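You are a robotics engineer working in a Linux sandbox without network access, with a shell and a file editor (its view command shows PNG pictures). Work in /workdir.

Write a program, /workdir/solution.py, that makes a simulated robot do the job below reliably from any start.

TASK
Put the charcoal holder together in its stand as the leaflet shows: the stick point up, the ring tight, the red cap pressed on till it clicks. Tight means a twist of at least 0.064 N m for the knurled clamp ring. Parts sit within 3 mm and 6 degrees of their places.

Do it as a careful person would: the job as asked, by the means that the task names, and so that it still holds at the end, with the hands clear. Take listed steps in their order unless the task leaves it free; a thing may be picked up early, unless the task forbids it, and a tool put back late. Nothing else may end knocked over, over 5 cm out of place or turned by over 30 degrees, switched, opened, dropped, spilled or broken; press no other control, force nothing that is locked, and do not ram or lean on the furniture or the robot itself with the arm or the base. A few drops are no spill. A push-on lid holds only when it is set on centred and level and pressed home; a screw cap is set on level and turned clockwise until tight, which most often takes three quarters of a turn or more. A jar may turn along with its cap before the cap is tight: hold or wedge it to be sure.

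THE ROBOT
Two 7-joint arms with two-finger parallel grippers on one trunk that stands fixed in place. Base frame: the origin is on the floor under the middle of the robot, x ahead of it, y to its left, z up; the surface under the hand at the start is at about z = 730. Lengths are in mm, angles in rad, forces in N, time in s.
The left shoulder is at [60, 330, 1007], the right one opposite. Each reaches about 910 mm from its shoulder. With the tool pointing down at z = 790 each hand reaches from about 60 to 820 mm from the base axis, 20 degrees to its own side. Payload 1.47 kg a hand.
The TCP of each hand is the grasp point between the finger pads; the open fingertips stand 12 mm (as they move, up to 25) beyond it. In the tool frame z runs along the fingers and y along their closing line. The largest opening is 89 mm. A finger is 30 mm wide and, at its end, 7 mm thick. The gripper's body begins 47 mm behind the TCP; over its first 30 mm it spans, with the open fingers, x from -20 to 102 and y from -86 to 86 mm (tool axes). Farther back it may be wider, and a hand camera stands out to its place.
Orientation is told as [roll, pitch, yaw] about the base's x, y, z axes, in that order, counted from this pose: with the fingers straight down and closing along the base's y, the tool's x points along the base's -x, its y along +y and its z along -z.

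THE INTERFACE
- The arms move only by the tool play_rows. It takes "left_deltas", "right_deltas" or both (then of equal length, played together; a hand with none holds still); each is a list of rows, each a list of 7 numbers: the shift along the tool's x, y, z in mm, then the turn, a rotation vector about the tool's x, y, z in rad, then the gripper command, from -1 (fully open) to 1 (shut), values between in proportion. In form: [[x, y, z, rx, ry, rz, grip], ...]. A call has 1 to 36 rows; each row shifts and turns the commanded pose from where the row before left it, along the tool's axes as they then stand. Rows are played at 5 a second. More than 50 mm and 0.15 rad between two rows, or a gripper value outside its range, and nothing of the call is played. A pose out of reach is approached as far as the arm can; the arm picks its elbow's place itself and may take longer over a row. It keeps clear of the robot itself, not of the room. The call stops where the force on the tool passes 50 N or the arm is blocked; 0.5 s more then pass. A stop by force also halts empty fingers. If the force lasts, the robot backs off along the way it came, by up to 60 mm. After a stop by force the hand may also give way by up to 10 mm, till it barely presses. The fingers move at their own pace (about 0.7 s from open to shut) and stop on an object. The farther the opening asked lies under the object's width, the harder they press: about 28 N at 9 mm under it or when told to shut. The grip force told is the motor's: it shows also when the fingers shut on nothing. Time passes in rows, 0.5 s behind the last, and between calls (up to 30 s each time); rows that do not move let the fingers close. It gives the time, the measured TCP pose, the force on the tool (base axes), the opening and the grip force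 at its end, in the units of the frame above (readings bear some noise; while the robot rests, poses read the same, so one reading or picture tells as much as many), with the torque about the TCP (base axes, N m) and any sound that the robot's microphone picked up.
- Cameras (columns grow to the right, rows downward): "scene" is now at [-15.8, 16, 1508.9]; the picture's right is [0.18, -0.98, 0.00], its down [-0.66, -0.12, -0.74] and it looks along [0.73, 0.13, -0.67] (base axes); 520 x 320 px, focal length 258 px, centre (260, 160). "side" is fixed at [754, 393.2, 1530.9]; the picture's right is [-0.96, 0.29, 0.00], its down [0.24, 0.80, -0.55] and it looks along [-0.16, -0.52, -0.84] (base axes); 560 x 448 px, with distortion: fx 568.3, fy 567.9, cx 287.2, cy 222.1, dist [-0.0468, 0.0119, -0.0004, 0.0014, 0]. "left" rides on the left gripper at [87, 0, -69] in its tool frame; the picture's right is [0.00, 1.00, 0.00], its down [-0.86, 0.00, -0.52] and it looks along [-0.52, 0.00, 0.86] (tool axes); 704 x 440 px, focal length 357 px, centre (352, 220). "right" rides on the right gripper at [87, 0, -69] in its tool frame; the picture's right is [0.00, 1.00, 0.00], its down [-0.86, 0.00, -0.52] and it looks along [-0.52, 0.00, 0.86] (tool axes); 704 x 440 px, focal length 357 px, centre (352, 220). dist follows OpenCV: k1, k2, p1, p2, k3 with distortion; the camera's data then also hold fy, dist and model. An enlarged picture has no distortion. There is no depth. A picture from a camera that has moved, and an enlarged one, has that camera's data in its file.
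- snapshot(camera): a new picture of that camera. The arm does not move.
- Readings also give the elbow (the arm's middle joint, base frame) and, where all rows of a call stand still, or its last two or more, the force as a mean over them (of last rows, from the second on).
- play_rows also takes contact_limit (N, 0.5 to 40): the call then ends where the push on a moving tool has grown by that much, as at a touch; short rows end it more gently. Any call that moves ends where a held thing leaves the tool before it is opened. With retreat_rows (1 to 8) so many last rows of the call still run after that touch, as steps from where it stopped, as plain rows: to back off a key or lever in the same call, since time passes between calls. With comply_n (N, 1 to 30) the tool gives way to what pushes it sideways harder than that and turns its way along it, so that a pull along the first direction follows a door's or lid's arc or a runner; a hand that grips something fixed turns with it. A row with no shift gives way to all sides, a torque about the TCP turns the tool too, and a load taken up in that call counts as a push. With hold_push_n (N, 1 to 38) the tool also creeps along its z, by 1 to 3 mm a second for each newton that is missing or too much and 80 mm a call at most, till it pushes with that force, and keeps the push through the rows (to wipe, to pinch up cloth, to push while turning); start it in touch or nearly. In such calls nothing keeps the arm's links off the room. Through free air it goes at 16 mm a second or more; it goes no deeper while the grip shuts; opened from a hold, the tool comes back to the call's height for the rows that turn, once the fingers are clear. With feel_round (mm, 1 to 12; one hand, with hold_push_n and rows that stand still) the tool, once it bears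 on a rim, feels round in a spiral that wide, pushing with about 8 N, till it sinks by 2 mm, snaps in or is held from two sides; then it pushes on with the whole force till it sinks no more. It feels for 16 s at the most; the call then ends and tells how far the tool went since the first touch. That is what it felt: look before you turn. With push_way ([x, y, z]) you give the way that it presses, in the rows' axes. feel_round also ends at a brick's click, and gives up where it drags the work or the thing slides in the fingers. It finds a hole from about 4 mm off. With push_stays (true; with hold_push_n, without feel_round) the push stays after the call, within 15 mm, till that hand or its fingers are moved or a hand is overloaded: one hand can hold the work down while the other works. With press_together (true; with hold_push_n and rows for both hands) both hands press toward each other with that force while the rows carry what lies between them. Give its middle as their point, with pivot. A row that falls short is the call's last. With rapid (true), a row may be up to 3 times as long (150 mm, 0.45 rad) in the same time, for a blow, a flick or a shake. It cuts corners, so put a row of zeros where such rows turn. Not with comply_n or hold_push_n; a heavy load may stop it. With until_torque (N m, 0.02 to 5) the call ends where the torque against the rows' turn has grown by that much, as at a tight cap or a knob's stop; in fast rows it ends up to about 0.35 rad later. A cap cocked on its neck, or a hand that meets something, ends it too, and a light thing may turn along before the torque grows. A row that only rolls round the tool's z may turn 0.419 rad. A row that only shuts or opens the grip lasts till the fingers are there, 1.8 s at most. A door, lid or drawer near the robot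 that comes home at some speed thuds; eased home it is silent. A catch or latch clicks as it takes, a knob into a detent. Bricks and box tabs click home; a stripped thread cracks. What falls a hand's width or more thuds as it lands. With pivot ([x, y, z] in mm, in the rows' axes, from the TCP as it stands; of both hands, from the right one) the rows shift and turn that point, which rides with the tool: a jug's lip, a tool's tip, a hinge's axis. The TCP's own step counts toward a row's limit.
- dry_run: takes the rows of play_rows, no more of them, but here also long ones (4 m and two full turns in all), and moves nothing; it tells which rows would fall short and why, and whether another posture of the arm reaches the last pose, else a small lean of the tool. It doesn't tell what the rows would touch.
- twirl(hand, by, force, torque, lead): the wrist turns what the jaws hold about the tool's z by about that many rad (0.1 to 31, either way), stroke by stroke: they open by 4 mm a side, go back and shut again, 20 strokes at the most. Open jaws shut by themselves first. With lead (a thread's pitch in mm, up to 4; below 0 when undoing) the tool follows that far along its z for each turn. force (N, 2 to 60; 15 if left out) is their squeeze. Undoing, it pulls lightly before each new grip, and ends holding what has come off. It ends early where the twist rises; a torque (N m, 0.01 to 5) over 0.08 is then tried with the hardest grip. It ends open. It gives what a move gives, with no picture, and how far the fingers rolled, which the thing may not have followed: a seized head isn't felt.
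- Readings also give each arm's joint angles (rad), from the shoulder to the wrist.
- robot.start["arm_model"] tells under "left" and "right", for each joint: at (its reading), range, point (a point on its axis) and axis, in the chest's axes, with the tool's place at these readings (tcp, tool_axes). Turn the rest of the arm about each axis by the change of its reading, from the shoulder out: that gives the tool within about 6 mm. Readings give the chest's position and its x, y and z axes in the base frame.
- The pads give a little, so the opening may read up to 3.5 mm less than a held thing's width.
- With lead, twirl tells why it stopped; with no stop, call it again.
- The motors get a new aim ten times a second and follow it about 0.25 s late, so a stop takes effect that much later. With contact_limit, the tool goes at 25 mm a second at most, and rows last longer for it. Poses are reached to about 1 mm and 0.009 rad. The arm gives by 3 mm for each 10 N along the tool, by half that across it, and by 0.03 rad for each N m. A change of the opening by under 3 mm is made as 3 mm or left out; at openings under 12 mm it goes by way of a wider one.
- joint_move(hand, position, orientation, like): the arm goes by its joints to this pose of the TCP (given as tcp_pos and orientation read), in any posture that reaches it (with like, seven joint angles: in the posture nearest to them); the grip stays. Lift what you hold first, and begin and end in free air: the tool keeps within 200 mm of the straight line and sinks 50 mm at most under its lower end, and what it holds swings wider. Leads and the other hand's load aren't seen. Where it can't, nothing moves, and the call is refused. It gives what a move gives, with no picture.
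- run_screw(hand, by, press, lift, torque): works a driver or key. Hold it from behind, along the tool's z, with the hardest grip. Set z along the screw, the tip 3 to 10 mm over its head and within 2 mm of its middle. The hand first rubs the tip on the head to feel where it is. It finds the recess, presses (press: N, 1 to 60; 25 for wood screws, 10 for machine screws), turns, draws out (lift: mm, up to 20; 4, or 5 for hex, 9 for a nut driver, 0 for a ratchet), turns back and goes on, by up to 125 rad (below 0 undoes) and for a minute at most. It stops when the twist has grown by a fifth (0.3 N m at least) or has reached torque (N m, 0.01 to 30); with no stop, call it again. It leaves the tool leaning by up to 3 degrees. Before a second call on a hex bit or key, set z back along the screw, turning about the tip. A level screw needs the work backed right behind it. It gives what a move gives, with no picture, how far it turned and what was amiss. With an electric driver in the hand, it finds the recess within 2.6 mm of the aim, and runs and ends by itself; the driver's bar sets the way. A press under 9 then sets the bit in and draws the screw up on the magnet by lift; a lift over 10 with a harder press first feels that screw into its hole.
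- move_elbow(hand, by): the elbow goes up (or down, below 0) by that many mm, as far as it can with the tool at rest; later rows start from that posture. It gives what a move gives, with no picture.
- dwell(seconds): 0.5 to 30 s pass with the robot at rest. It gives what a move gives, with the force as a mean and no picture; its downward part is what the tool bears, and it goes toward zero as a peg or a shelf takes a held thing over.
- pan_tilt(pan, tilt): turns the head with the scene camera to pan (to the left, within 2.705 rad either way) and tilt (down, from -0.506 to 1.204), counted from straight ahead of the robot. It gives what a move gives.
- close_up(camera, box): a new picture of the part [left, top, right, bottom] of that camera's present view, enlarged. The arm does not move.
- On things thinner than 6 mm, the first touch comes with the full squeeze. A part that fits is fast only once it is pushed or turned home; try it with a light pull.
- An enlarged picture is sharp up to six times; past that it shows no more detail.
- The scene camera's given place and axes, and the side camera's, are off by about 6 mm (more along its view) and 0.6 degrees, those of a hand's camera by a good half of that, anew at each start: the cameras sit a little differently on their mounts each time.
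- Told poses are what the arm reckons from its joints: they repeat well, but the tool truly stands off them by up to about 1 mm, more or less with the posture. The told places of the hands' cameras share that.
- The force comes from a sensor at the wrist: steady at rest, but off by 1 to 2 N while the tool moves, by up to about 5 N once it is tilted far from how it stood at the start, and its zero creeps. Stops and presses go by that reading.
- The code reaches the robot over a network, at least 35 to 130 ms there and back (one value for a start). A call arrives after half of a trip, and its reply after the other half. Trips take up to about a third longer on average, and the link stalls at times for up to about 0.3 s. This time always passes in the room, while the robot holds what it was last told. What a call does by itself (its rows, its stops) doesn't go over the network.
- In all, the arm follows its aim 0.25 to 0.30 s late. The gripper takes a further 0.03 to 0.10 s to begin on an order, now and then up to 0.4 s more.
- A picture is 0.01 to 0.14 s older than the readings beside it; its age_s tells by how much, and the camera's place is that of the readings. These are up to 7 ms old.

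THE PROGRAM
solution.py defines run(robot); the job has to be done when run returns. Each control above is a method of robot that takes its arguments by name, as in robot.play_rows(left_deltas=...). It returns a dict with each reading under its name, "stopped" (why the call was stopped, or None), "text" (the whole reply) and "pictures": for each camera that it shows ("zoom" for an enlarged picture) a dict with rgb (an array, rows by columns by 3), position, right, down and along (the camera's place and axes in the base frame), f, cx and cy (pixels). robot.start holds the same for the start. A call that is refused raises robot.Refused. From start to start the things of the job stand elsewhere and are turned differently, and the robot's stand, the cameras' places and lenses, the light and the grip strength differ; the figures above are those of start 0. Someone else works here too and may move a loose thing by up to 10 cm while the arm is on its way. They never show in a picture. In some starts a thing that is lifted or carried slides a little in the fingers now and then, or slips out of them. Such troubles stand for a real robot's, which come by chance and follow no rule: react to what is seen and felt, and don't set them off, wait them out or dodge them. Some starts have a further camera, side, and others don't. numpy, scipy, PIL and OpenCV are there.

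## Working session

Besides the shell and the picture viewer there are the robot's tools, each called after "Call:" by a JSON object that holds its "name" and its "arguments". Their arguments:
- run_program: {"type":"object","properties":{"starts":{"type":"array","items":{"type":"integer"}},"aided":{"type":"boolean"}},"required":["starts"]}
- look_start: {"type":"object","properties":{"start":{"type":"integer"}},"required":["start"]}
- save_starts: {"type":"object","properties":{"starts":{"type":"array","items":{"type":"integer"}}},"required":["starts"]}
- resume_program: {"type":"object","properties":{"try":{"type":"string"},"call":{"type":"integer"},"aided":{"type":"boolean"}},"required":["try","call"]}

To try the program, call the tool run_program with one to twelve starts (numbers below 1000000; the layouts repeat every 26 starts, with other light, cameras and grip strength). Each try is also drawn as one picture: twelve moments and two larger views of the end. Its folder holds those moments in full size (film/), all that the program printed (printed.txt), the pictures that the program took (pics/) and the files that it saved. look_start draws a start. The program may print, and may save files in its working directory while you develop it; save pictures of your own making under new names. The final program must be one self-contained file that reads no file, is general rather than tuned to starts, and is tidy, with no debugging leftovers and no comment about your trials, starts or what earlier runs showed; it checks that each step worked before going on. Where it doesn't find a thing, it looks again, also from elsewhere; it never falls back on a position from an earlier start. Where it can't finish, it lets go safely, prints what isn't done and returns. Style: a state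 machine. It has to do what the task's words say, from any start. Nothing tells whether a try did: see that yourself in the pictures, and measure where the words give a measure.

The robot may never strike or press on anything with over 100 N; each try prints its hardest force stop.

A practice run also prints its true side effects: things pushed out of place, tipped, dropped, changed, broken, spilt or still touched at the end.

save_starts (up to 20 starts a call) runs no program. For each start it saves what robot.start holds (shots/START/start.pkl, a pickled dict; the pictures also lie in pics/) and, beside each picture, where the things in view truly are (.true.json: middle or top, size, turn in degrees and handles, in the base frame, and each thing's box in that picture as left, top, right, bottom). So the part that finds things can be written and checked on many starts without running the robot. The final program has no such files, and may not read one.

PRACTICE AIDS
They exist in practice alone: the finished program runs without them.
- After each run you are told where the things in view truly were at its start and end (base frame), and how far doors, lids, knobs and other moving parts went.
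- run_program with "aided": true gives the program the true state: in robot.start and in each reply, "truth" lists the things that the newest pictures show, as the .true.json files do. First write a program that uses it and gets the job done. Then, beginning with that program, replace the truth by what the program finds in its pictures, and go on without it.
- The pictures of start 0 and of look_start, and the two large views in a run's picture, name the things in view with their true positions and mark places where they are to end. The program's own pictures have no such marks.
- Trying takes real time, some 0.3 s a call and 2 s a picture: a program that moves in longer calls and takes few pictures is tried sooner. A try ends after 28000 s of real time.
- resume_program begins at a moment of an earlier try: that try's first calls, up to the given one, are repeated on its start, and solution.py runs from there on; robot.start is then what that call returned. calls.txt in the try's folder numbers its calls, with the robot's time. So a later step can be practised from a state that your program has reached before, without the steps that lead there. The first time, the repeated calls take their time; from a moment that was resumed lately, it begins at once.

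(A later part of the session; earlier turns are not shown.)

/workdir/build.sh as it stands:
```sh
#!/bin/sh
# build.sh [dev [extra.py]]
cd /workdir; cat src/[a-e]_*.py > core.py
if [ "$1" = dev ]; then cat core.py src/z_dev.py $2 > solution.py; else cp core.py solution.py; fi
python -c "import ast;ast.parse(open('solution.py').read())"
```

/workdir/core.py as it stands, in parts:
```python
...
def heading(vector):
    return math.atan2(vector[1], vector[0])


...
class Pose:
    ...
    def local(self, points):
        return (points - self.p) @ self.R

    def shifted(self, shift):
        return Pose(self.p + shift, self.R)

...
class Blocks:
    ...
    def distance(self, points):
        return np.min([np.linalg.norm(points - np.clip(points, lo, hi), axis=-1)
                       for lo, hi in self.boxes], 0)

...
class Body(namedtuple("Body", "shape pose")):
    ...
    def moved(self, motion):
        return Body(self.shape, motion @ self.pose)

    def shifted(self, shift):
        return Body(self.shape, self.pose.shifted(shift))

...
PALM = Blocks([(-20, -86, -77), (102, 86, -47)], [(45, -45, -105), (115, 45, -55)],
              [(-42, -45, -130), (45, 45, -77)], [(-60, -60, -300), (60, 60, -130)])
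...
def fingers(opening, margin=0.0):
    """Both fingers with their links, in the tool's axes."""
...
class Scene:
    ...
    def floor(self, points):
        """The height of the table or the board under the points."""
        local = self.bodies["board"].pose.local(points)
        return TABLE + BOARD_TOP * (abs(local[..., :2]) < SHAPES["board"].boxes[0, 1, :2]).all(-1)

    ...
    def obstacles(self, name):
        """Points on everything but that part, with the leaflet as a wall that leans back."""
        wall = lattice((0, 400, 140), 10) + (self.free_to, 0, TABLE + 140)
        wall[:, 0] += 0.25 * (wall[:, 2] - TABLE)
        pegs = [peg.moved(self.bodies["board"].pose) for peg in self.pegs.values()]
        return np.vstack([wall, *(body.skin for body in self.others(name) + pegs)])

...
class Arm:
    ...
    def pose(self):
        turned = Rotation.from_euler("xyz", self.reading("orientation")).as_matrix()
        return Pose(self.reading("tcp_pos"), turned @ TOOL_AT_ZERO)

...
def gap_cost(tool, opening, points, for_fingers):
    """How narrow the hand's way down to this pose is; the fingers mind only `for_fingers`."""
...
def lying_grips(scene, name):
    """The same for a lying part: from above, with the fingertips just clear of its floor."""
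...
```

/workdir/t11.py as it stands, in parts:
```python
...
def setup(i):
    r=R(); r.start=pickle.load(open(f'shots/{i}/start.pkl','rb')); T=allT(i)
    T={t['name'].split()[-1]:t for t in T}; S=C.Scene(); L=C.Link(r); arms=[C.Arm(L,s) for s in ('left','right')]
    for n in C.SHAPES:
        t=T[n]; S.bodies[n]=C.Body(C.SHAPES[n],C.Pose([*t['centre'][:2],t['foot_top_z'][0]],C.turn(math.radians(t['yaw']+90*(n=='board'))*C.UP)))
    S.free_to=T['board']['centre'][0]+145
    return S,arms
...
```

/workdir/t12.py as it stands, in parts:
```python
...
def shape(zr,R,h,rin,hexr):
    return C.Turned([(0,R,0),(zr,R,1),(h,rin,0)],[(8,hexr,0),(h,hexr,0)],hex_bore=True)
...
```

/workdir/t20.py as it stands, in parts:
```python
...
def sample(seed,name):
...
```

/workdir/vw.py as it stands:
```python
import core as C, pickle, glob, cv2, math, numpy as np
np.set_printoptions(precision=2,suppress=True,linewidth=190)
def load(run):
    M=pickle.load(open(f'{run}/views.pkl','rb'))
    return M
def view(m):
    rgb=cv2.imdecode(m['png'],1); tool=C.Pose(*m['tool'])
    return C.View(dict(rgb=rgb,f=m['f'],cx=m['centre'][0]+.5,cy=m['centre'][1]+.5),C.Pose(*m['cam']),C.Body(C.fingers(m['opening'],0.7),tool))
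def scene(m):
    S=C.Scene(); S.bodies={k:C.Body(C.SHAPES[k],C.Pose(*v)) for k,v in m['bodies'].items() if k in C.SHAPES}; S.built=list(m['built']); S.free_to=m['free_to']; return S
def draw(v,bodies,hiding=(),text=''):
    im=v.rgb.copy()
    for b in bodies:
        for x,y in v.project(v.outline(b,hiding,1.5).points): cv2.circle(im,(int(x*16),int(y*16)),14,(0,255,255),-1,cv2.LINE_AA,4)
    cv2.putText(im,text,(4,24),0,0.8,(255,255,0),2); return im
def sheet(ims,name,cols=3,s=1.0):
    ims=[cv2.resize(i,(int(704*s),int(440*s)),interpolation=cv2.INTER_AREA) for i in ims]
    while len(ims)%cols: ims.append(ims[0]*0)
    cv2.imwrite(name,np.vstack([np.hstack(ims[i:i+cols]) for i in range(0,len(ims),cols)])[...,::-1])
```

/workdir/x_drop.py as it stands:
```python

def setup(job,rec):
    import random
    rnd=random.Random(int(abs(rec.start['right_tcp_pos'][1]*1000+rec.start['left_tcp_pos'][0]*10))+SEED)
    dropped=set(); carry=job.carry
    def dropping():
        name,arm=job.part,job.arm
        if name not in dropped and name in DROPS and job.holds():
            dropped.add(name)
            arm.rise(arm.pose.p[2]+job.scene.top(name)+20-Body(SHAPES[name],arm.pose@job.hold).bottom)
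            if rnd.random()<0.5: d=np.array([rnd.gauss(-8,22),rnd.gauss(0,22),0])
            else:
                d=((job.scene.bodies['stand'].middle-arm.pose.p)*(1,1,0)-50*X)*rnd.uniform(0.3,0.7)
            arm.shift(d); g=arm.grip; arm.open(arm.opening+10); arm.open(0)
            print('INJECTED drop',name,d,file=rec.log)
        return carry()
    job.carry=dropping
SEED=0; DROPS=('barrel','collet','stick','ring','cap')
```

```bash
cd /workdir && sed -i "s/\['centre'\]\[0\]+145/['centre'][0]+135/" t11.py && cat > t32.py <<'E'
from t20 import *
from collections import Counter
import itertools
UP=C.UP
def one2(a):
    seed,name=a; S,arms=sample(seed,name); b=S.bodies[name]
    wall=S.obstacles(name)[:81*29]
    G={'wall':wall,**{k:o.skin for k,o in S.bodies.items() if k!=name},**{'peg'+k:p.moved(S.bodies['board'].pose).skin for k,p in S.pegs.items()}}
    fl=max(b.bottom,S.floor(b.middle)); cnt=Counter(); op=2*b.shape.radius+4
    for tool,c in C.lying_grips(S,name):
        why=set()
        for k,P in G.items():
            for up in (0,15,40):
                L=tool.shifted(up*UP).local(P); m=(P[:,2]>fl+2)&(np.linalg.norm(L,axis=1)<100)
                if C.fingers(op).distance(L[m]).min(initial=99)<1: why.add('F:'+('holder' if k in S.built else k))
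                if C.PALM.distance(L[L[:,2]<-35]).min(initial=99)<1: why.add('P:'+('holder' if k in S.built else k))
        if not why: why.add('reach' if C.gap_cost(tool,op,S.obstacles(name),S.obstacles(name)[:,2]>fl+2)<9 else 'table')
        cnt[' '.join(sorted(why))]+=1
    B=S.bodies['board'].pose
    return name,seed,B.local(b.middle).round(),round(math.degrees(C.heading(b.pose.axis))),'stand',B.local(S.bodies['stand'].middle)[:2].round(),[(k,v) for k,v in sorted(cnt.items(),key=lambda x:(len(x[0].split()),-x[1]))[:4]]
if __name__=='__main__':
    A=[(9,'barrel')]+[(s,'collet') for s in (4,6,17,23,38)]+[(s,'stick') for s in (11,21,24,31,36,38)]+[(s,'ring') for s in (38,39)]+[(s,'cap') for s in (11,20,28,38,39)]
    with Pool(2) as p:
        for r in p.imap(one2,A): print(*r,flush=True)
E
export OMP_NUM_THREADS=1 OPENBLAS_NUM_THREADS=1; time timeout 560 python t32.py
```

```text
barrel 9 [  -6. -106.   10.] 2 stand [  0. 203.] [('F:board', 636), ('F:board P:stick', 37), ('F:board F:ring', 32), ('F:board P:wall', 27)]
collet 4 [  8. 112.   8.] 70 stand [ -6. 182.] [('F:stand', 9), ('P:holder', 2), ('F:board', 1), ('F:stand P:holder', 43)]
collet 6 [92. 43.  8.] 150 stand [-20. 188.] [('F:board P:wall', 42), ('F:board P:stick', 26), ('F:board P:stick P:wall', 29), ('F:board F:stick P:stick', 5)]
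collet 17 [  2. 108.   8.] 148 stand [ -6. 182.] [('F:board', 1), ('F:board P:holder', 19), ('F:board P:stick', 12), ('F:stand P:holder', 1)]
collet 23 [ -6. 147.   8.] 46 stand [ -5. 210.] [('F:stand', 22), ('F:stand P:holder', 44), ('F:stand P:cap', 4), ('F:stand P:pegcollet', 1)]
collet 38 [ 51. 109.   8.] -150 stand [ -2. 187.] [('F:board P:holder', 15), ('F:board P:wall', 13), ('F:board P:stick', 9), ('F:board P:holder P:wall', 27)]
stick 11 [ 32. 117.   4.] 20 stand [-10. 207.] [('reach', 17), ('P:wall', 15), ('F:board', 5), ('F:cap', 4)]
stick 21 [ 36. 160.   4.] -90 stand [-15. 201.] [('P:holder', 22), ('reach', 12), ('F:stand P:holder', 15), ('F:stand P:cap', 3)]
stick 24 [ 89. 146.   4.] 133 stand [-10. 207.] [('P:wall', 35), ('P:holder', 10), ('F:wall P:wall', 31), ('P:holder P:wall', 17)]
stick 31 [ 42. 142.   4.] 42 stand [-22. 192.] [('P:holder', 43), ('P:wall', 9), ('P:holder P:wall', 24), ('F:board P:holder', 5)]
stick 36 [47. -2. 22.] -86 stand [ -5. 210.] [('reach', 54), ('F:board', 32), ('F:cap', 8)]
stick 38 [ 46. 118.   4.] -150 stand [ -2. 187.] [('P:holder', 25), ('P:wall', 12), ('P:holder P:wall', 15), ('F:board P:holder', 12)]
ring 38 [ 51. 110.  13.] -150 stand [ -2. 187.] [('F:board', 35), ('P:wall', 5), ('P:holder', 2), ('F:board P:wall', 111)]
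ring 39 [ -9. 114.  13.] 153 stand [ -4. 191.] [('F:board', 57), ('F:board P:holder', 142), ('F:board F:cap', 11), ('F:board P:wall', 10)]
cap 11 [ 32. 117.  11.] 20 stand [-10. 207.] [('F:board', 90), ('P:holder', 50), ('P:wall', 8), ('F:board P:holder', 149)]
cap 20 [ 66. 109.  11.] 164 stand [-27. 178.] [('F:board', 32), ('F:board P:wall', 231), ('F:board P:holder', 130), ('F:board P:holder P:stand', 23)]
cap 28 [ 80. 176.  11.] -32 stand [ -4. 190.] [('P:wall', 123), ('P:holder', 101), ('P:holder P:wall', 104), ('F:stand P:holder', 26)]
cap 38 [ 50. 112.  11.] -150 stand [ -2. 187.] [('F:board', 52), ('P:holder', 14), ('P:wall', 7), ('reach', 1)]
cap 39 [ -9. 113.  11.] 153 stand [ -4. 191.] [('F:board', 56), ('P:holder', 1), ('reach', 1), ('F:board P:holder', 215)]
real	0m19.008s
user	0m34.165s
sys	0m0.090s
```

```bash
cd /workdir && ./build.sh dev
```

```text
(no output)
```

Call:
{"name": "run_program", "arguments": {"starts": [5,6,11,78,79,80,81,82,85,86,87,88], "aided": true}}

```text
start 5: the program ran to its end; ended at 407 s after 245 calls; force stops 0; side effects: none; picture: runs/029_start5/film.png
truly, at the start (base frame, mm): iron holder stand middle [633.0, 162.0, 748.0], turned -81.0 degrees; walnut holder barrel middle [680.0, -90.0, 782.0], turned -90.0 degrees; brass collet middle [615.0, 5.0, 763.0], turned -90.0 degrees; thick charcoal stick middle [680.0, -25.0, 777.0], turned -90.0 degrees; knurled clamp ring middle [615.0, -65.0, 764.0], turned -90.0 degrees; red point cap middle [680.0, 35.0, 767.0], turned -90.0 degrees; holder parts board middle [655.0, -30.0, 746.0], turned -90.0 degrees
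truly, at the end (base frame, mm): iron holder stand middle [633.0, 162.0, 748.0], turned -81.0 degrees; walnut holder barrel middle [633.0, 162.0, 785.0], turned -21.0 degrees; brass collet middle [633.0, 162.0, 827.0], turned -71.0 degrees; thick charcoal stick middle [633.0, 162.0, 831.0], turned -67.0 degrees; knurled clamp ring middle [633.0, 162.0, 838.0], turned -69.0 degrees; red point cap middle [633.0, 162.0, 866.0], turned -91.0 degrees; leaflet middle [889.0, 195.0, 863.0], turned -91.0 degrees
Done: the holder is put together, the ring tight, the cap clicked on.
real 436 calls 245 sim 406.9

start 6: the program ran to its end; ended at 379 s after 235 calls; force stops 0; side effects: none; picture: runs/029_start6/film.png
truly, at the start (base frame, mm): iron holder stand middle [585.0, 58.0, 748.0], turned -81.0 degrees; walnut holder barrel middle [630.0, -190.0, 782.0], turned -90.0 degrees; brass collet middle [565.0, -95.0, 763.0], turned -90.0 degrees; thick charcoal stick middle [630.0, -125.0, 777.0], turned -90.0 degrees; knurled clamp ring middle [565.0, -165.0, 764.0], turned -90.0 degrees; red point cap middle [630.0, -65.0, 767.0], turned -90.0 degrees; holder parts board middle [605.0, -130.0, 746.0], turned -90.0 degrees
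truly, at the end (base frame, mm): iron holder stand middle [585.0, 58.0, 748.0], turned -82.0 degrees; walnut holder barrel middle [585.0, 58.0, 785.0], turned -81.0 degrees; brass collet middle [585.0, 58.0, 827.0], turned -64.0 degrees; thick charcoal stick middle [585.0, 58.0, 831.0], turned -83.0 degrees; knurled clamp ring middle [585.0, 58.0, 838.0], turned -71.0 degrees; red point cap middle [585.0, 58.0, 866.0], turned -102.0 degrees; holder parts board middle [605.0, -130.0, 746.0], turned -90.0 degrees
Done: the holder is put together, the ring tight, the cap clicked on.
real 421 calls 235 sim 379.3

start 11: the program ran to its end; ended at 425 s after 259 calls; force stops 0; side effects: none; picture: runs/029_start11/film.png
truly, at the start (base frame, mm): iron holder stand middle [695.0, 77.0, 748.0], turned -102.0 degrees; walnut holder barrel middle [730.0, -190.0, 782.0], turned -90.0 degrees; brass collet middle [665.0, -95.0, 763.0], turned -90.0 degrees; thick charcoal stick middle [730.0, -125.0, 777.0], turned -90.0 degrees; knurled clamp ring middle [665.0, -165.0, 764.0], turned -90.0 degrees; red point cap middle [730.0, -65.0, 767.0], turned -90.0 degrees; holder parts board middle [705.0, -130.0, 746.0], turned -90.0 degrees
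truly, at the end (base frame, mm): iron holder stand middle [695.0, 77.0, 748.0], turned -104.0 degrees; walnut holder barrel middle [696.0, 77.0, 785.0], turned -44.0 degrees; brass collet middle [696.0, 77.0, 827.0], turned -75.0 degrees; thick charcoal stick middle [695.0, 77.0, 831.0], turned -79.0 degrees; knurled clamp ring middle [696.0, 77.0, 838.0], turned -74.0 degrees; red point cap middle [696.0, 77.0, 866.0], turned -69.0 degrees; holder parts board middle [705.0, -130.0, 746.0], turned -90.0 degrees
Done: the holder is put together, the ring tight, the cap clicked on.
real 459 calls 259 sim 425.1

start 78: the program ran to its end; ended at 467 s after 286 calls; force stops 0; side effects: none; picture: runs/029_start78/film.png
truly, at the start (base frame, mm): iron holder stand middle [701.0, 61.0, 748.0], turned -104.0 degrees; walnut holder barrel middle [730.0, -190.0, 782.0], turned -90.0 degrees; brass collet middle [665.0, -95.0, 763.0], turned -90.0 degrees; thick charcoal stick middle [730.0, -125.0, 777.0], turned -90.0 degrees; knurled clamp ring middle [665.0, -165.0, 764.0], turned -90.0 degrees; red point cap middle [730.0, -65.0, 767.0], turned -90.0 degrees; holder parts board middle [705.0, -130.0, 746.0], turned -90.0 degrees
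truly, at the end (base frame, mm): iron holder stand middle [701.0, 61.0, 748.0], turned -104.0 degrees; walnut holder barrel middle [702.0, 61.0, 785.0], turned -44.0 degrees; brass collet middle [702.0, 61.0, 827.0], turned -73.0 degrees; thick charcoal stick middle [702.0, 61.0, 831.0], turned -81.0 degrees; knurled clamp ring middle [702.0, 61.0, 838.0], turned -74.0 degrees; red point cap middle [702.0, 61.0, 866.0], turned 169.0 degrees; holder parts board middle [705.0, -130.0, 746.0], turned -90.0 degrees
cap: it has left the fingers
Done: the holder is put together, the ring tight, the cap clicked on.
real 484 calls 286 sim 466.9

start 79: the program ran to its end; ended at 416 s after 253 calls; force stops 0; side effects: none; picture: runs/029_start79/film.png
truly, at the start (base frame, mm): iron holder stand middle [657.0, 104.0, 748.0], turned -88.0 degrees; walnut holder barrel middle [683.0, -132.0, 782.0], turned -88.0 degrees; brass collet middle [614.0, -40.0, 763.0], turned -88.0 degrees; thick charcoal stick middle [680.0, -67.0, 777.0], turned -88.0 degrees; knurled clamp ring middle [617.0, -110.0, 764.0], turned -88.0 degrees; red point cap middle [678.0, -7.0, 767.0], turned -88.0 degrees; holder parts board middle [655.0, -73.0, 746.0], turned -88.0 degrees
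truly, at the end (base frame, mm): iron holder stand middle [657.0, 104.0, 748.0], turned -88.0 degrees; walnut holder barrel middle [657.0, 104.0, 785.0], turned -28.0 degrees; brass collet middle [657.0, 104.0, 827.0], turned -72.0 degrees; thick charcoal stick middle [657.0, 104.0, 831.0], turned -87.0 degrees; knurled clamp ring middle [657.0, 104.0, 838.0], turned -74.0 degrees; red point cap middle [657.0, 104.0, 866.0], turned -76.0 degrees
Done: the holder is put together, the ring tight, the cap clicked on.
real 450 calls 253 sim 415.7

start 80: the program ran to its end; ended at 406 s after 249 calls; force stops 0; side effects: none; picture: runs/029_start80/film.png
truly, at the start (base frame, mm): iron holder stand middle [651.0, 110.0, 748.0], turned -88.0 degrees; walnut holder barrel middle [680.0, -140.0, 782.0], turned -90.0 degrees; brass collet middle [615.0, -45.0, 763.0], turned -90.0 degrees; thick charcoal stick middle [680.0, -75.0, 777.0], turned -90.0 degrees; knurled clamp ring middle [615.0, -115.0, 764.0], turned -90.0 degrees; red point cap middle [680.0, -15.0, 767.0], turned -90.0 degrees; holder parts board middle [655.0, -80.0, 746.0], turned -90.0 degrees
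truly, at the end (base frame, mm): iron holder stand middle [651.0, 111.0, 748.0], turned -89.0 degrees; walnut holder barrel middle [651.0, 110.0, 785.0], turned -29.0 degrees; brass collet middle [651.0, 111.0, 827.0], turned -76.0 degrees; thick charcoal stick middle [651.0, 110.0, 831.0], turned -98.0 degrees; knurled clamp ring middle [651.0, 110.0, 838.0], turned -76.0 degrees; red point cap middle [651.0, 110.0, 866.0], turned -82.0 degrees; holder parts board middle [655.0, -80.0, 746.0], turned -90.0 degrees
Done: the holder is put together, the ring tight, the cap clicked on.
real 437 calls 249 sim 406.1

start 81: the program ran to its end; ended at 405 s after 245 calls; force stops 0; side effects: none; picture: runs/029_start81/film.png
truly, at the start (base frame, mm): iron holder stand middle [695.0, 114.0, 748.0], turned -62.0 degrees; walnut holder barrel middle [735.0, -141.0, 782.0], turned -88.0 degrees; brass collet middle [667.0, -48.0, 763.0], turned -88.0 degrees; thick charcoal stick middle [733.0, -76.0, 777.0], turned -88.0 degrees; knurled clamp ring middle [670.0, -118.0, 764.0], turned -88.0 degrees; red point cap middle [732.0, -16.0, 767.0], turned -88.0 degrees; holder parts board middle [709.0, -81.0, 746.0], turned -88.0 degrees
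truly, at the end (base frame, mm): iron holder stand middle [695.0, 114.0, 748.0], turned -64.0 degrees; walnut holder barrel middle [695.0, 114.0, 785.0], turned -64.0 degrees; brass collet middle [695.0, 115.0, 827.0], turned -68.0 degrees; thick charcoal stick middle [695.0, 114.0, 831.0], turned -76.0 degrees; knurled clamp ring middle [695.0, 114.0, 838.0], turned -72.0 degrees; red point cap middle [695.0, 114.0, 866.0], turned -70.0 degrees
Done: the holder is put together, the ring tight, the cap clicked on.
real 445 calls 245 sim 404.6

start 82: the program ran to its end; ended at 405 s after 245 calls; force stops 0; side effects: none; picture: runs/029_start82/film.png
truly, at the start (base frame, mm): iron holder stand middle [649.0, 202.0, 748.0], turned -72.0 degrees; walnut holder barrel middle [680.0, -40.0, 782.0], turned -90.0 degrees; brass collet middle [615.0, 55.0, 763.0], turned -90.0 degrees; thick charcoal stick middle [680.0, 25.0, 777.0], turned -90.0 degrees; knurled clamp ring middle [615.0, -15.0, 764.0], turned -90.0 degrees; red point cap middle [680.0, 85.0, 767.0], turned -90.0 degrees
truly, at the end (base frame, mm): iron holder stand middle [649.0, 202.0, 748.0], turned -72.0 degrees; walnut holder barrel middle [650.0, 202.0, 785.0], turned -12.0 degrees; brass collet middle [650.0, 202.0, 827.0], turned -86.0 degrees; thick charcoal stick middle [650.0, 202.0, 831.0], turned -73.0 degrees; knurled clamp ring middle [650.0, 202.0, 838.0], turned -62.0 degrees; red point cap middle [650.0, 202.0, 866.0], turned -82.0 degrees
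Done: the holder is put together, the ring tight, the cap clicked on.
real 427 calls 245 sim 404.8

start 85: the program ran to its end; ended at 422 s after 250 calls; force stops 0; side effects: none; picture: runs/029_start85/film.png
truly, at the start (base frame, mm): iron holder stand middle [678.0, 48.0, 748.0], turned -90.0 degrees; walnut holder barrel middle [730.0, -190.0, 782.0], turned -90.0 degrees; brass collet middle [665.0, -95.0, 763.0], turned -90.0 degrees; thick charcoal stick middle [730.0, -125.0, 777.0], turned -90.0 degrees; knurled clamp ring middle [665.0, -165.0, 764.0], turned -90.0 degrees; red point cap middle [730.0, -65.0, 767.0], turned -90.0 degrees; holder parts board middle [705.0, -130.0, 746.0], turned -90.0 degrees
truly, at the end (base frame, mm): iron holder stand middle [678.0, 48.0, 748.0], turned -90.0 degrees; walnut holder barrel middle [678.0, 48.0, 785.0], turned -30.0 degrees; brass collet middle [678.0, 48.0, 827.0], turned -74.0 degrees; thick charcoal stick middle [678.0, 48.0, 831.0], turned -76.0 degrees; knurled clamp ring middle [678.0, 48.0, 838.0], turned -80.0 degrees; red point cap middle [678.0, 48.0, 866.0], turned -79.0 degrees; holder parts board middle [705.0, -130.0, 746.0], turned -90.0 degrees
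Done: the holder is put together, the ring tight, the cap clicked on.
real 443 calls 250 sim 422.0

start 86: the program ran to its end; ended at 411 s after 254 calls; force stops 0; side effects: none; picture: runs/029_start86/film.png
truly, at the start (base frame, mm): iron holder stand middle [690.0, 21.0, 748.0], turned -88.0 degrees; walnut holder barrel middle [730.0, -240.0, 782.0], turned -90.0 degrees; brass collet middle [665.0, -145.0, 763.0], turned -90.0 degrees; thick charcoal stick middle [730.0, -175.0, 777.0], turned -90.0 degrees; knurled clamp ring middle [665.0, -215.0, 764.0], turned -90.0 degrees; red point cap middle [730.0, -115.0, 767.0], turned -90.0 degrees
truly, at the end (base frame, mm): iron holder stand middle [690.0, 21.0, 748.0], turned -88.0 degrees; walnut holder barrel middle [690.0, 21.0, 785.0], turned -88.0 degrees; brass collet middle [690.0, 21.0, 827.0], turned -87.0 degrees; thick charcoal stick middle [690.0, 21.0, 831.0], turned -80.0 degrees; knurled clamp ring middle [690.0, 21.0, 838.0], turned -78.0 degrees; red point cap middle [690.0, 21.0, 866.0], turned -82.0 degrees; holder parts board middle [705.0, -180.0, 746.0], turned -90.0 degrees
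Done: the holder is put together, the ring tight, the cap clicked on.
real 438 calls 254 sim 411.0

start 87: the program ran to its end; ended at 401 s after 248 calls; force stops 0; side effects: none; picture: runs/029_start87/film.png
truly, at the start (base frame, mm): iron holder stand middle [705.0, 223.0, 748.0], turned -111.0 degrees; walnut holder barrel middle [730.0, -40.0, 782.0], turned -90.0 degrees; brass collet middle [665.0, 55.0, 763.0], turned -90.0 degrees; thick charcoal stick middle [730.0, 25.0, 777.0], turned -90.0 degrees; knurled clamp ring middle [665.0, -15.0, 764.0], turned -90.0 degrees; red point cap middle [730.0, 85.0, 767.0], turned -90.0 degrees; holder parts board middle [705.0, 20.0, 746.0], turned -90.0 degrees
truly, at the end (base frame, mm): iron holder stand middle [705.0, 223.0, 748.0], turned -112.0 degrees; walnut holder barrel middle [706.0, 223.0, 785.0], turned -51.0 degrees; brass collet middle [705.0, 222.0, 827.0], turned -83.0 degrees; thick charcoal stick middle [705.0, 222.0, 831.0], turned -78.0 degrees; knurled clamp ring middle [706.0, 223.0, 838.0], turned -62.0 degrees; red point cap middle [706.0, 223.0, 866.0], turned -80.0 degrees
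Done: the holder is put together, the ring tight, the cap clicked on.
real 437 calls 248 sim 401.1

start 88: the program ran to its end; ended at 404 s after 258 calls; force stops 0; side effects: none; picture: runs/029_start88/film.png
truly, at the start (base frame, mm): iron holder stand middle [700.0, 180.0, 748.0], turned -94.0 degrees; walnut holder barrel middle [730.0, -90.0, 782.0], turned -90.0 degrees; brass collet middle [665.0, 5.0, 763.0], turned -90.0 degrees; thick charcoal stick middle [730.0, -25.0, 777.0], turned -90.0 degrees; knurled clamp ring middle [665.0, -65.0, 764.0], turned -90.0 degrees; red point cap middle [730.0, 35.0, 767.0], turned -90.0 degrees; holder parts board middle [705.0, -30.0, 746.0], turned -90.0 degrees
truly, at the end (base frame, mm): iron holder stand middle [700.0, 180.0, 748.0], turned -94.0 degrees; walnut holder barrel middle [700.0, 180.0, 785.0], turned -34.0 degrees; brass collet middle [700.0, 180.0, 827.0], turned -85.0 degrees; thick charcoal stick middle [700.0, 180.0, 831.0], turned -90.0 degrees; knurled clamp ring middle [700.0, 180.0, 838.0], turned -64.0 degrees; red point cap middle [700.0, 180.0, 866.0], turned -83.0 degrees
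Done: the holder is put together, the ring tight, the cap clicked on.
real 448 calls 258 sim 403.8
```

```bash
cd /workdir && n=$(grep -n "left the fingers" runs/029_start78/log.txt | head -1 | cut -d: -f1); sed -n "$((n-22)),$((n+45))p" runs/029_start78/log.txt | cut -c1-210 | awk '!/FIT/ || /q=0.[5-9]/'; for s in 5 6 11 79 80 81 82 85 86 87 88; do grep -E "twirl" runs/029_start$s/log.txt | sed 's/.*STOP//' | cut -c1-150 | tail -1; done
```

```text
180 play_rows left_deltas=1 -> [618.5, 96.1, 954.6] F[0.1, -0.2, 0.1] T[0.03, 0.03, 0.01] w60.1/0.1 q[ 0.3  0.2  0.1  2.1 -0.   0.2  0. ] t317.9
181 joint_move hand=left -> [729.5, -64.9, 954.3] F[0.5, 0.3, 0.1] T[-0.04, 0.08, -0.04] w60.1/0.1 q[ 0.5  0.7  0.   1.2 -0.   0.6  0. ] t319.9
182 play_rows left_deltas=1 -> [729.6, -64.7, 954.7] F[0.1, 0.2, 0.3] T[-0.02, 0.04, -0.02] w42.1/0.1 q[ 0.5  0.7  0.   1.2 -0.   0.6  0. ] t320.9
183 dwell seconds=0.5
184 close_up camera=left box=[297, 233, 414, 306]
   FIT cap q=0.94 moved=[-0.2  0.5 -0.1] mid=[729.6 -64.3 765.6] tilt=0.3 err=[-0.4  0.7 -1.4] true_tilt=0
185 play_rows left_deltas=14 contact_limit=6 -> [729.4, -64.2, 822.6] F[0.2, 0.0, 0.7] T[0.03, 0.08, -0.01] w42.1/0.1 q[ 0.5  0.9  0.   1.3 -0.   0.3  0. ] t328.1
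186 dwell seconds=0.5
187 close_up camera=left box=[286, 260, 432, 351]
   FIT cap q=0.88 moved=[ 0.3 -0.3  0.4] mid=[729.9 -64.7 766.1] tilt=0.3 err=[-0.1  0.3 -0.9] true_tilt=0
188 play_rows left_deltas=1 contact_limit=6 -> [729.3, -64.2, 822.8] F[0.2, 0.3, 0.4] T[-0.03, 0.06, -0.03] w42.1/0.0 q[ 0.5  0.9  0.   1.3 -0.   0.3  0. ] t330.2
   PLAN left 42.0 tilt 0.55 along 15
== grasp cap left 348
189 play_rows left_deltas=9 contact_limit=5 -> [729.2, -64.3, 780.3] F[0.1, 0.3, 0.4] T[-0.03, 0.06, -0.03] w42.1/0.0 q[ 0.5  1.   0.   1.3 -0.   0.3  0. ] t332.6
190 play_rows left_deltas=1 -> [729.1, -64.3, 780.3] F[0.0, 0.1, 0.4] T[-0.01, 0.03, 0.0] w22.0/28.1 q[ 0.5  1.   0.   1.3 -0.   0.3  0. ] t333.8
191 play_rows left_deltas=5 -> [729.5, -64.4, 800.5] F[0.4, 0.1, 0.0] T[-0.01, 0.07, -0.03] w22.0/27.7 q[ 0.5  1.   0.   1.3 -0.   0.3  0. ] t335.3
== carry cap left 353
192 play_rows left_deltas=5 -> [729.4, -64.7, 926.1] F[0.3, 0.2, -0.4] T[-0.04, 0.03, -0.03] w0.0/22.8 q[ 0.5  0.8  0.   1.3 -0.   0.5  0. ] t336.9 STOP stopped in row 5 (left hand): the held thing left the too
193 dwell seconds=0.5
194 play_rows left_deltas=1 -> [729.4, -64.7, 926.5] F[0.1, -0.2, 0.2] T[0.03, 0.04, 0.01] w33.8/0.1 q[ 0.5  0.8  0.   1.3 -0.   0.5  0. ] t339.2
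195 play_rows left_deltas=1 -> [729.1, -64.5, 955.0] F[0.1, 0.3, 0.3] T[-0.03, 0.03, -0.01] w33.8/0.2 q[ 0.5  0.7  0.   1.2 -0.   0.6  0. ] t340.1
196 dwell seconds=4
cap: it has left the fingers
== survey cap left 359
197 joint_move hand=left -> [579.9, -0.2, 1010.2] F[0.1, -0.2, 0.6] T[0.02, 0.06, 0.01] w33.8/0.0 q[ 0.8  0.2 -0.1  1.9 -0.5  0.7  1. ] t346.5
198 play_rows left_deltas=1 -> [579.8, -0.3, 1009.7] F[-0.3, -0.1, 0.6] T[0.0, 0.02, 0.0] w88.6/0.1 q[ 0.8  0.2 -0.1  1.9 -0.5  0.7  1. ] t347.7
199 dwell seconds=0.5
200 snapshot camera=left
201 close_up camera=left box=[365, 105, 483, 178]
   FIT cap q=0.79 moved=[-0.1 -0.1 -0.3] mid=[699.  -70.3 757.4] tilt=89.9 err=[ 0.  -0.3 -1.6] true_tilt=90
   FIT cap q=0.79 moved=[-0.2 -0.2 -0.2] mid=[699.1 -70.4 757.3] tilt=89.9 err=[ 0.1 -0.4 -1.7] true_tilt=90
   FIT cap q=0.79 moved=[-0.1 -0.7 -0.3] mid=[699.  -70.3 757.5] tilt=89.9 err=[ 0.  -0.3 -1.5] true_tilt=90
202 play_rows left_deltas=3 -> [580.3, -89.7, 1009.9] F[0.6, -0.3, 0.5] T[0.04, 0.1, 0.03] w88.6/0.1 q[ 0.9  0.4 -0.1  1.6 -0.5  0.8  1. ] t351.5
203 dwell seconds=0.5
204 close_up camera=left box=[271, 101, 400, 181]
   FIT cap q=0.65 moved=[-0.6  0.5  2.1] mid=[698.4 -69.9 759.5] tilt=89.9 err=[-0.6  0.1  0.5] true_tilt=90
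   FIT cap q=0.65 moved=[-0.6  0.5  2. ] mid=[698.4 -69.9 759.5] tilt=89.9 err=[-0.6  0.1  0.5] true_tilt=90
   FIT cap q=0.65 moved=[-0.6  0.5  2.1] mid=[698.4 -69.9 759.5] tilt=89.9 err=[-0.6  0.1  0.5] true_tilt=90
== approach cap left 368
205 joint_move hand=left -> [600.8, 438.9, 1000.5] F[-0.1, 0.2, 0.4] T[-0.04, 0.02, -0.01] w88.6/0.0 q[-0.1 -0.  -0.1  2.2 -0.   0.6 -0. ] t357.5
206 joint_move hand=right -> [685.9, -72.3, 954.3] F[-0.2, -0.8, -0.8] T[0.12, -0.07, 0.01] w59.8/0.1 q[ 0.4  0.6  0.   1.3 -0.1  1.  -2.9] t361.5
207 play_rows right_deltas=1 -> [685.8, -72.4, 954.3] F[-0.3, -0.9, -0.8] T[0.13, -0.08, 0.01] w41.8/0.1 q[ 0.4  0.6  0.   1.3 -0.1  1.  -2.9] t362.5
208 dwell seconds=0.5
209 close_up camera=right box=[279, 56, 427, 149]
   FIT cap q=0.81 moved=[ 0.4 -0.6 -0.8] mid=[698.8 -70.4 758.7] tilt=89.9 err=[-0.2 -0.4 -0.3] true_tilt=90
210 play_rows right_deltas=15 contact_limit=6 -> [686.2, -71.7, 806.4] F[-0.4, -0.7, -0.7] T[0.11, -0.09, 0.01] w41.8/0.1 q[ 0.4  0.8  0.   1.5 -0.1  0.7 -2.8] t370.4
211 dwell seconds=0.5
212 close_up camera=right box=[246, 197, 456, 328]
   FIT cap q=0.90 moved=[-0.3  0.2  0.6] mid=[698.5 -70.2 759.3] tilt=89.8 err=[-0.5 -0.2  0.3] true_tilt=90
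213 play_rows right_deltas=1 contact_limit=6 -> [686.2, -71.7, 806.6] F[-0.4, -0.7, -0.7] T[0.11, -0.08, 0.01] w41.8/0.1 q[ 0.4  0.8  0.   1.5 -0.1  0.7 -2.8] t372.5
   PLAN right 42.0 tilt 1.37 along 28
== grasp cap right 382
214 play_rows right_deltas=7 contact_limit=4 -> [686.2, -71.9, 781.5] F[-0.4, -0.8, -0.7] T[0.12, -0.09, 0.0] w41.8/0.0 q[ 0.4  0.8  0.   1.5 -0.1  0.7 -2.8] t374.5
215 play_rows right_deltas=9 contact_limit=2 -> [686.1, -71.6, 775.0] F[-0.3, -0.6, -0.4] T[0.09, -0.06, 0.01] w41.8/0.1 q[ 0.4  0.8  0.   1.5 -0.1  0.7 -2.8] t376.8
216 play_rows right_deltas=1 -> [686.3, -71.8, 775.9] F[-0.2, -1.2, 0.5] T[0.12, -0.09, 0.01] w21.6/27.6 q[ 0.4  0.8  0.   1.5 -0.1  0.7 -2.8] t378.0
217 play_rows right_deltas=4 -> [686.4, -71.8, 794.6] F[-0.1, -0.8, -0.8] T[0.11, -0.04, 0.01] w21.6/27.6 q[ 0.4  0.8  0.   1.5 -0.1  0.7 -2.8] t379.4
== carry cap right 388
218 play_rows right_deltas=5 -> [686.2, -71.7, 922.4] F[-0.2, -0.5, -1.1] T[0.07, -0.06, -0.01] w21.6/27.6 q[ 0.4  0.6  0.   1.4 -0.1  1.  -2.9] t381.0
219 play_rows right_deltas=6 -> [588.6, -71.5, 1063.4] F[0.0, -0.8, -0.7] T[0.13, -0.02, 0.01] w21.6/28.2 q[ 0.4  0.2  0.1  1.5 -0.1  1.2 -2.8] t383.0
220 joint_move hand=right -> [620.4, -39.5, 1065.8] F[-1.4, -4.9, -1.5] T[0.44, 0.0, -0.31] w21.6/27.8 q[ 0.2  0.5 -0.1  1.6  1.4  1.5 -2.1] t385.8
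 the twist at the wrist rose to the torque asked for HEARD None
 the twist at the wrist rose to the torque asked for HEARD None
 the twist at the wrist rose to the torque asked for HEARD None
 the twist at the wrist rose to the torque asked for HEARD None
 the twist at the wrist rose to the torque asked for HEARD None
 the twist at the wrist rose to the torque asked for HEARD None
 the twist at the wrist rose to the torque asked for HEARD None
 the twist at the wrist rose to the torque asked for HEARD None
 the twist at the wrist rose to the torque asked for HEARD None
 the twist at the wrist rose to the torque asked for HEARD None
 the twist at the wrist rose to the torque asked for HEARD None
```

View /workdir/runs/029_start78/film.png

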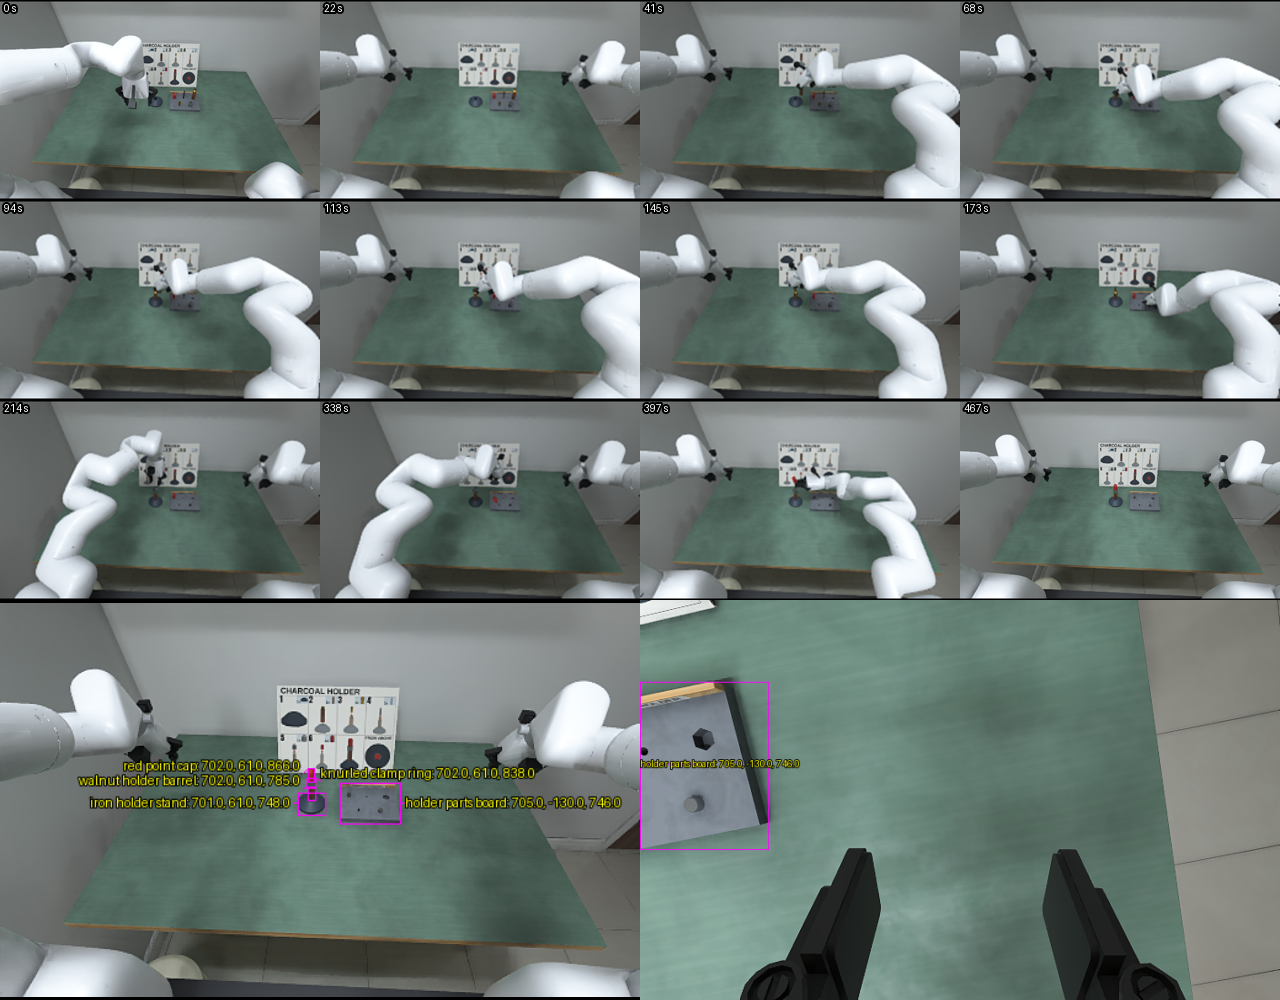

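```bash
cd /workdir && ./build.sh dev x_drop.py
```

```text
(no output)
```

Call:
{"name": "run_program", "arguments": {"starts": [27,28,29,31,32,33], "aided": true}}

```text
start 27: the program ran to its end; ended at 699 s after 408 calls; force stops 0; side effects: none; picture: runs/030_start27/film.png
truly, at the start (base frame, mm): iron holder stand middle [657.0, 104.0, 748.0], turned -88.0 degrees; walnut holder barrel middle [683.0, -132.0, 782.0], turned -88.0 degrees; brass collet middle [614.0, -40.0, 763.0], turned -88.0 degrees; thick charcoal stick middle [680.0, -67.0, 777.0], turned -88.0 degrees; knurled clamp ring middle [617.0, -110.0, 764.0], turned -88.0 degrees; red point cap middle [678.0, -7.0, 767.0], turned -88.0 degrees; holder parts board middle [655.0, -73.0, 746.0], turned -88.0 degrees; leaflet middle [914.0, 34.0, 863.0], turned -91.0 degrees
truly, at the end (base frame, mm): iron holder stand middle [657.0, 104.0, 748.0], turned -89.0 degrees; walnut holder barrel middle [657.0, 104.0, 785.0], turned 91.0 degrees; brass collet middle [657.0, 104.0, 827.0], turned -177.0 degrees; thick charcoal stick middle [657.0, 104.0, 831.0], turned -107.0 degrees; knurled clamp ring middle [657.0, 104.0, 838.0], turned -85.0 degrees; red point cap middle [657.0, 104.0, 866.0], turned 135.0 degrees
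barrel: it has left the fingers
collet: it has left the fingers
stick: it has left the fingers
ring: it has left the fingers
cap: it has left the fingers
Done: the holder is put together, the ring tight, the cap clicked on.
real 681 calls 407 sim 699.1

start 28: the program ran to its end; ended at 689 s after 407 calls; force stops 0; side effects: none; picture: runs/030_start28/film.png
truly, at the start (base frame, mm): iron holder stand middle [651.0, 110.0, 748.0], turned -88.0 degrees; walnut holder barrel middle [680.0, -140.0, 782.0], turned -90.0 degrees; brass collet middle [615.0, -45.0, 763.0], turned -90.0 degrees; thick charcoal stick middle [680.0, -75.0, 777.0], turned -90.0 degrees; knurled clamp ring middle [615.0, -115.0, 764.0], turned -90.0 degrees; red point cap middle [680.0, -15.0, 767.0], turned -90.0 degrees; holder parts board middle [655.0, -80.0, 746.0], turned -90.0 degrees
truly, at the end (base frame, mm): iron holder stand middle [651.0, 110.0, 748.0], turned -88.0 degrees; walnut holder barrel middle [651.0, 110.0, 785.0], turned -88.0 degrees; brass collet middle [651.0, 110.0, 827.0], turned -156.0 degrees; thick charcoal stick middle [651.0, 110.0, 831.0], turned -29.0 degrees; knurled clamp ring middle [651.0, 110.0, 838.0], turned -73.0 degrees; red point cap middle [651.0, 110.0, 866.0], turned -125.0 degrees; holder parts board middle [655.0, -80.0, 746.0], turned -90.0 degrees
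barrel: it has left the fingers
collet: it has left the fingers
stick: it has left the fingers
ring: it has left the fingers
cap: it has left the fingers
Done: the holder is put together, the ring tight, the cap clicked on.
real 697 calls 407 sim 689.3

start 29: the program ran to its end; ended at 827 s after 493 calls; force stops 0; side effects: none; picture: runs/030_start29/film.png
truly, at the start (base frame, mm): iron holder stand middle [695.0, 114.0, 748.0], turned -62.0 degrees; walnut holder barrel middle [735.0, -141.0, 782.0], turned -88.0 degrees; brass collet middle [667.0, -48.0, 763.0], turned -88.0 degrees; thick charcoal stick middle [733.0, -76.0, 777.0], turned -88.0 degrees; knurled clamp ring middle [670.0, -118.0, 764.0], turned -88.0 degrees; red point cap middle [732.0, -16.0, 767.0], turned -88.0 degrees
truly, at the end (base frame, mm): iron holder stand middle [695.0, 114.0, 748.0], turned -62.0 degrees; walnut holder barrel middle [696.0, 114.0, 785.0], turned 118.0 degrees; brass collet middle [695.0, 115.0, 827.0], turned 25.0 degrees; thick charcoal stick middle [696.0, 115.0, 831.0], turned -80.0 degrees; knurled clamp ring middle [696.0, 114.0, 838.0], turned 14.0 degrees; red point cap middle [696.0, 114.0, 866.0], turned 160.0 degrees
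barrel: it has left the fingers
barrel: it does not go in
collet: it has left the fingers
stick: it has left the fingers
ring: it has left the fingers
cap: it has left the fingers
Done: the holder is put together, the ring tight, the cap clicked on.
real 798 calls 493 sim 827.4

start 31: the program ran to its end; ended at 792 s after 479 calls; force stops 0; side effects: none; picture: runs/030_start31/film.png
truly, at the start (base frame, mm): iron holder stand middle [633.0, 162.0, 748.0], turned -81.0 degrees; walnut holder barrel middle [680.0, -90.0, 782.0], turned -90.0 degrees; brass collet middle [615.0, 5.0, 763.0], turned -90.0 degrees; thick charcoal stick middle [680.0, -25.0, 777.0], turned -90.0 degrees; knurled clamp ring middle [615.0, -65.0, 764.0], turned -90.0 degrees; red point cap middle [680.0, 35.0, 767.0], turned -90.0 degrees; holder parts board middle [655.0, -30.0, 746.0], turned -90.0 degrees
truly, at the end (base frame, mm): iron holder stand middle [633.0, 162.0, 748.0], turned -81.0 degrees; walnut holder barrel middle [633.0, 161.0, 785.0], turned -21.0 degrees; brass collet middle [633.0, 162.0, 827.0], turned -46.0 degrees; thick charcoal stick middle [633.0, 161.0, 831.0], turned 173.0 degrees; knurled clamp ring middle [633.0, 161.0, 838.0], turned -45.0 degrees; red point cap middle [633.0, 161.0, 866.0], turned 9.0 degrees; leaflet middle [889.0, 195.0, 863.0], turned -91.0 degrees
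barrel: it has left the fingers
collet: it has left the fingers
collet: no hand can get at it as it seems to lie
collet: no hand can get at it as it seems to lie
stick: it has left the fingers
ring: it has left the fingers
cap: it has left the fingers
Done: the holder is put together, the ring tight, the cap clicked on.
real 769 calls 475 sim 792.1

start 32: the program ran to its end; ended at 524 s after 336 calls; force stops 0; side effects: none; picture: runs/030_start32/film.png
truly, at the start (base frame, mm): iron holder stand middle [585.0, 58.0, 748.0], turned -81.0 degrees; walnut holder barrel middle [630.0, -190.0, 782.0], turned -90.0 degrees; brass collet middle [565.0, -95.0, 763.0], turned -90.0 degrees; thick charcoal stick middle [630.0, -125.0, 777.0], turned -90.0 degrees; knurled clamp ring middle [565.0, -165.0, 764.0], turned -90.0 degrees; red point cap middle [630.0, -65.0, 767.0], turned -90.0 degrees; holder parts board middle [605.0, -130.0, 746.0], turned -90.0 degrees
truly, at the end (base frame, mm): iron holder stand middle [585.0, 58.0, 748.0], turned -81.0 degrees; walnut holder barrel middle [585.0, 58.0, 785.0], turned -82.0 degrees; brass collet middle [585.0, 58.0, 827.0], turned -86.0 degrees; thick charcoal stick middle [411.0, -4.0, 734.0], turned -1.0 degrees; knurled clamp ring middle [300.0, -91.0, 766.0], turned -88.0 degrees; red point cap middle [686.0, -215.0, 741.0], turned 21.0 degrees
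barrel: it has left the fingers
collet: it has left the fingers
stick: it has left the fingers
stick: it has left the fingers
stick: no hand can get at it as it seems to lie
stick: no hand can get at it as it seems to lie
stick: the fingers met something
stick: it is not where it was
stick: not in sight
stick: not in sight
stick: no hand can get at it as it seems to lie
stick: not in sight
stick: not in sight
Not done: stick into the collet; ring on and tight; cap on and clicked (the stick, the stand or the board is nowhere to be seen).
real 543 calls 336 sim 523.5

start 33: the program ran to its end; ended at 213 s after 148 calls; force stops 0; side effects: none; picture: runs/030_start33/film.png
truly, at the start (base frame, mm): iron holder stand middle [678.0, 48.0, 748.0], turned -90.0 degrees; walnut holder barrel middle [730.0, -190.0, 782.0], turned -90.0 degrees; brass collet middle [665.0, -95.0, 763.0], turned -90.0 degrees; thick charcoal stick middle [730.0, -125.0, 777.0], turned -90.0 degrees; knurled clamp ring middle [665.0, -165.0, 764.0], turned -90.0 degrees; red point cap middle [730.0, -65.0, 767.0], turned -90.0 degrees; holder parts board middle [705.0, -130.0, 746.0], turned -90.0 degrees
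truly, at the end (base frame, mm): iron holder stand middle [678.0, 48.0, 748.0], turned -90.0 degrees; walnut holder barrel middle [678.0, 48.0, 785.0], turned -30.0 degrees; brass collet middle [754.0, -9.0, 738.0], turned 116.0 degrees; thick charcoal stick middle [730.0, -125.0, 777.0], turned -90.0 degrees; knurled clamp ring middle [665.0, -165.0, 764.0], turned -90.0 degrees; red point cap middle [730.0, -65.0, 767.0], turned -90.0 degrees; holder parts board middle [705.0, -130.0, 746.0], turned -90.0 degrees
barrel: it has left the fingers
collet: it has left the fingers
collet: no hand can get at it as it seems to lie
collet: no hand can get at it as it seems to lie
collet: no hand can get at it as it seems to lie
collet: not in sight
collet: no hand can get at it as it seems to lie
collet: no hand can get at it as it seems to lie
Not done: collet into the barrel; stick into the collet; ring on and tight; cap on and clicked (the collet, the stand or the board is nowhere to be seen).
real 223 calls 148 sim 212.5
```

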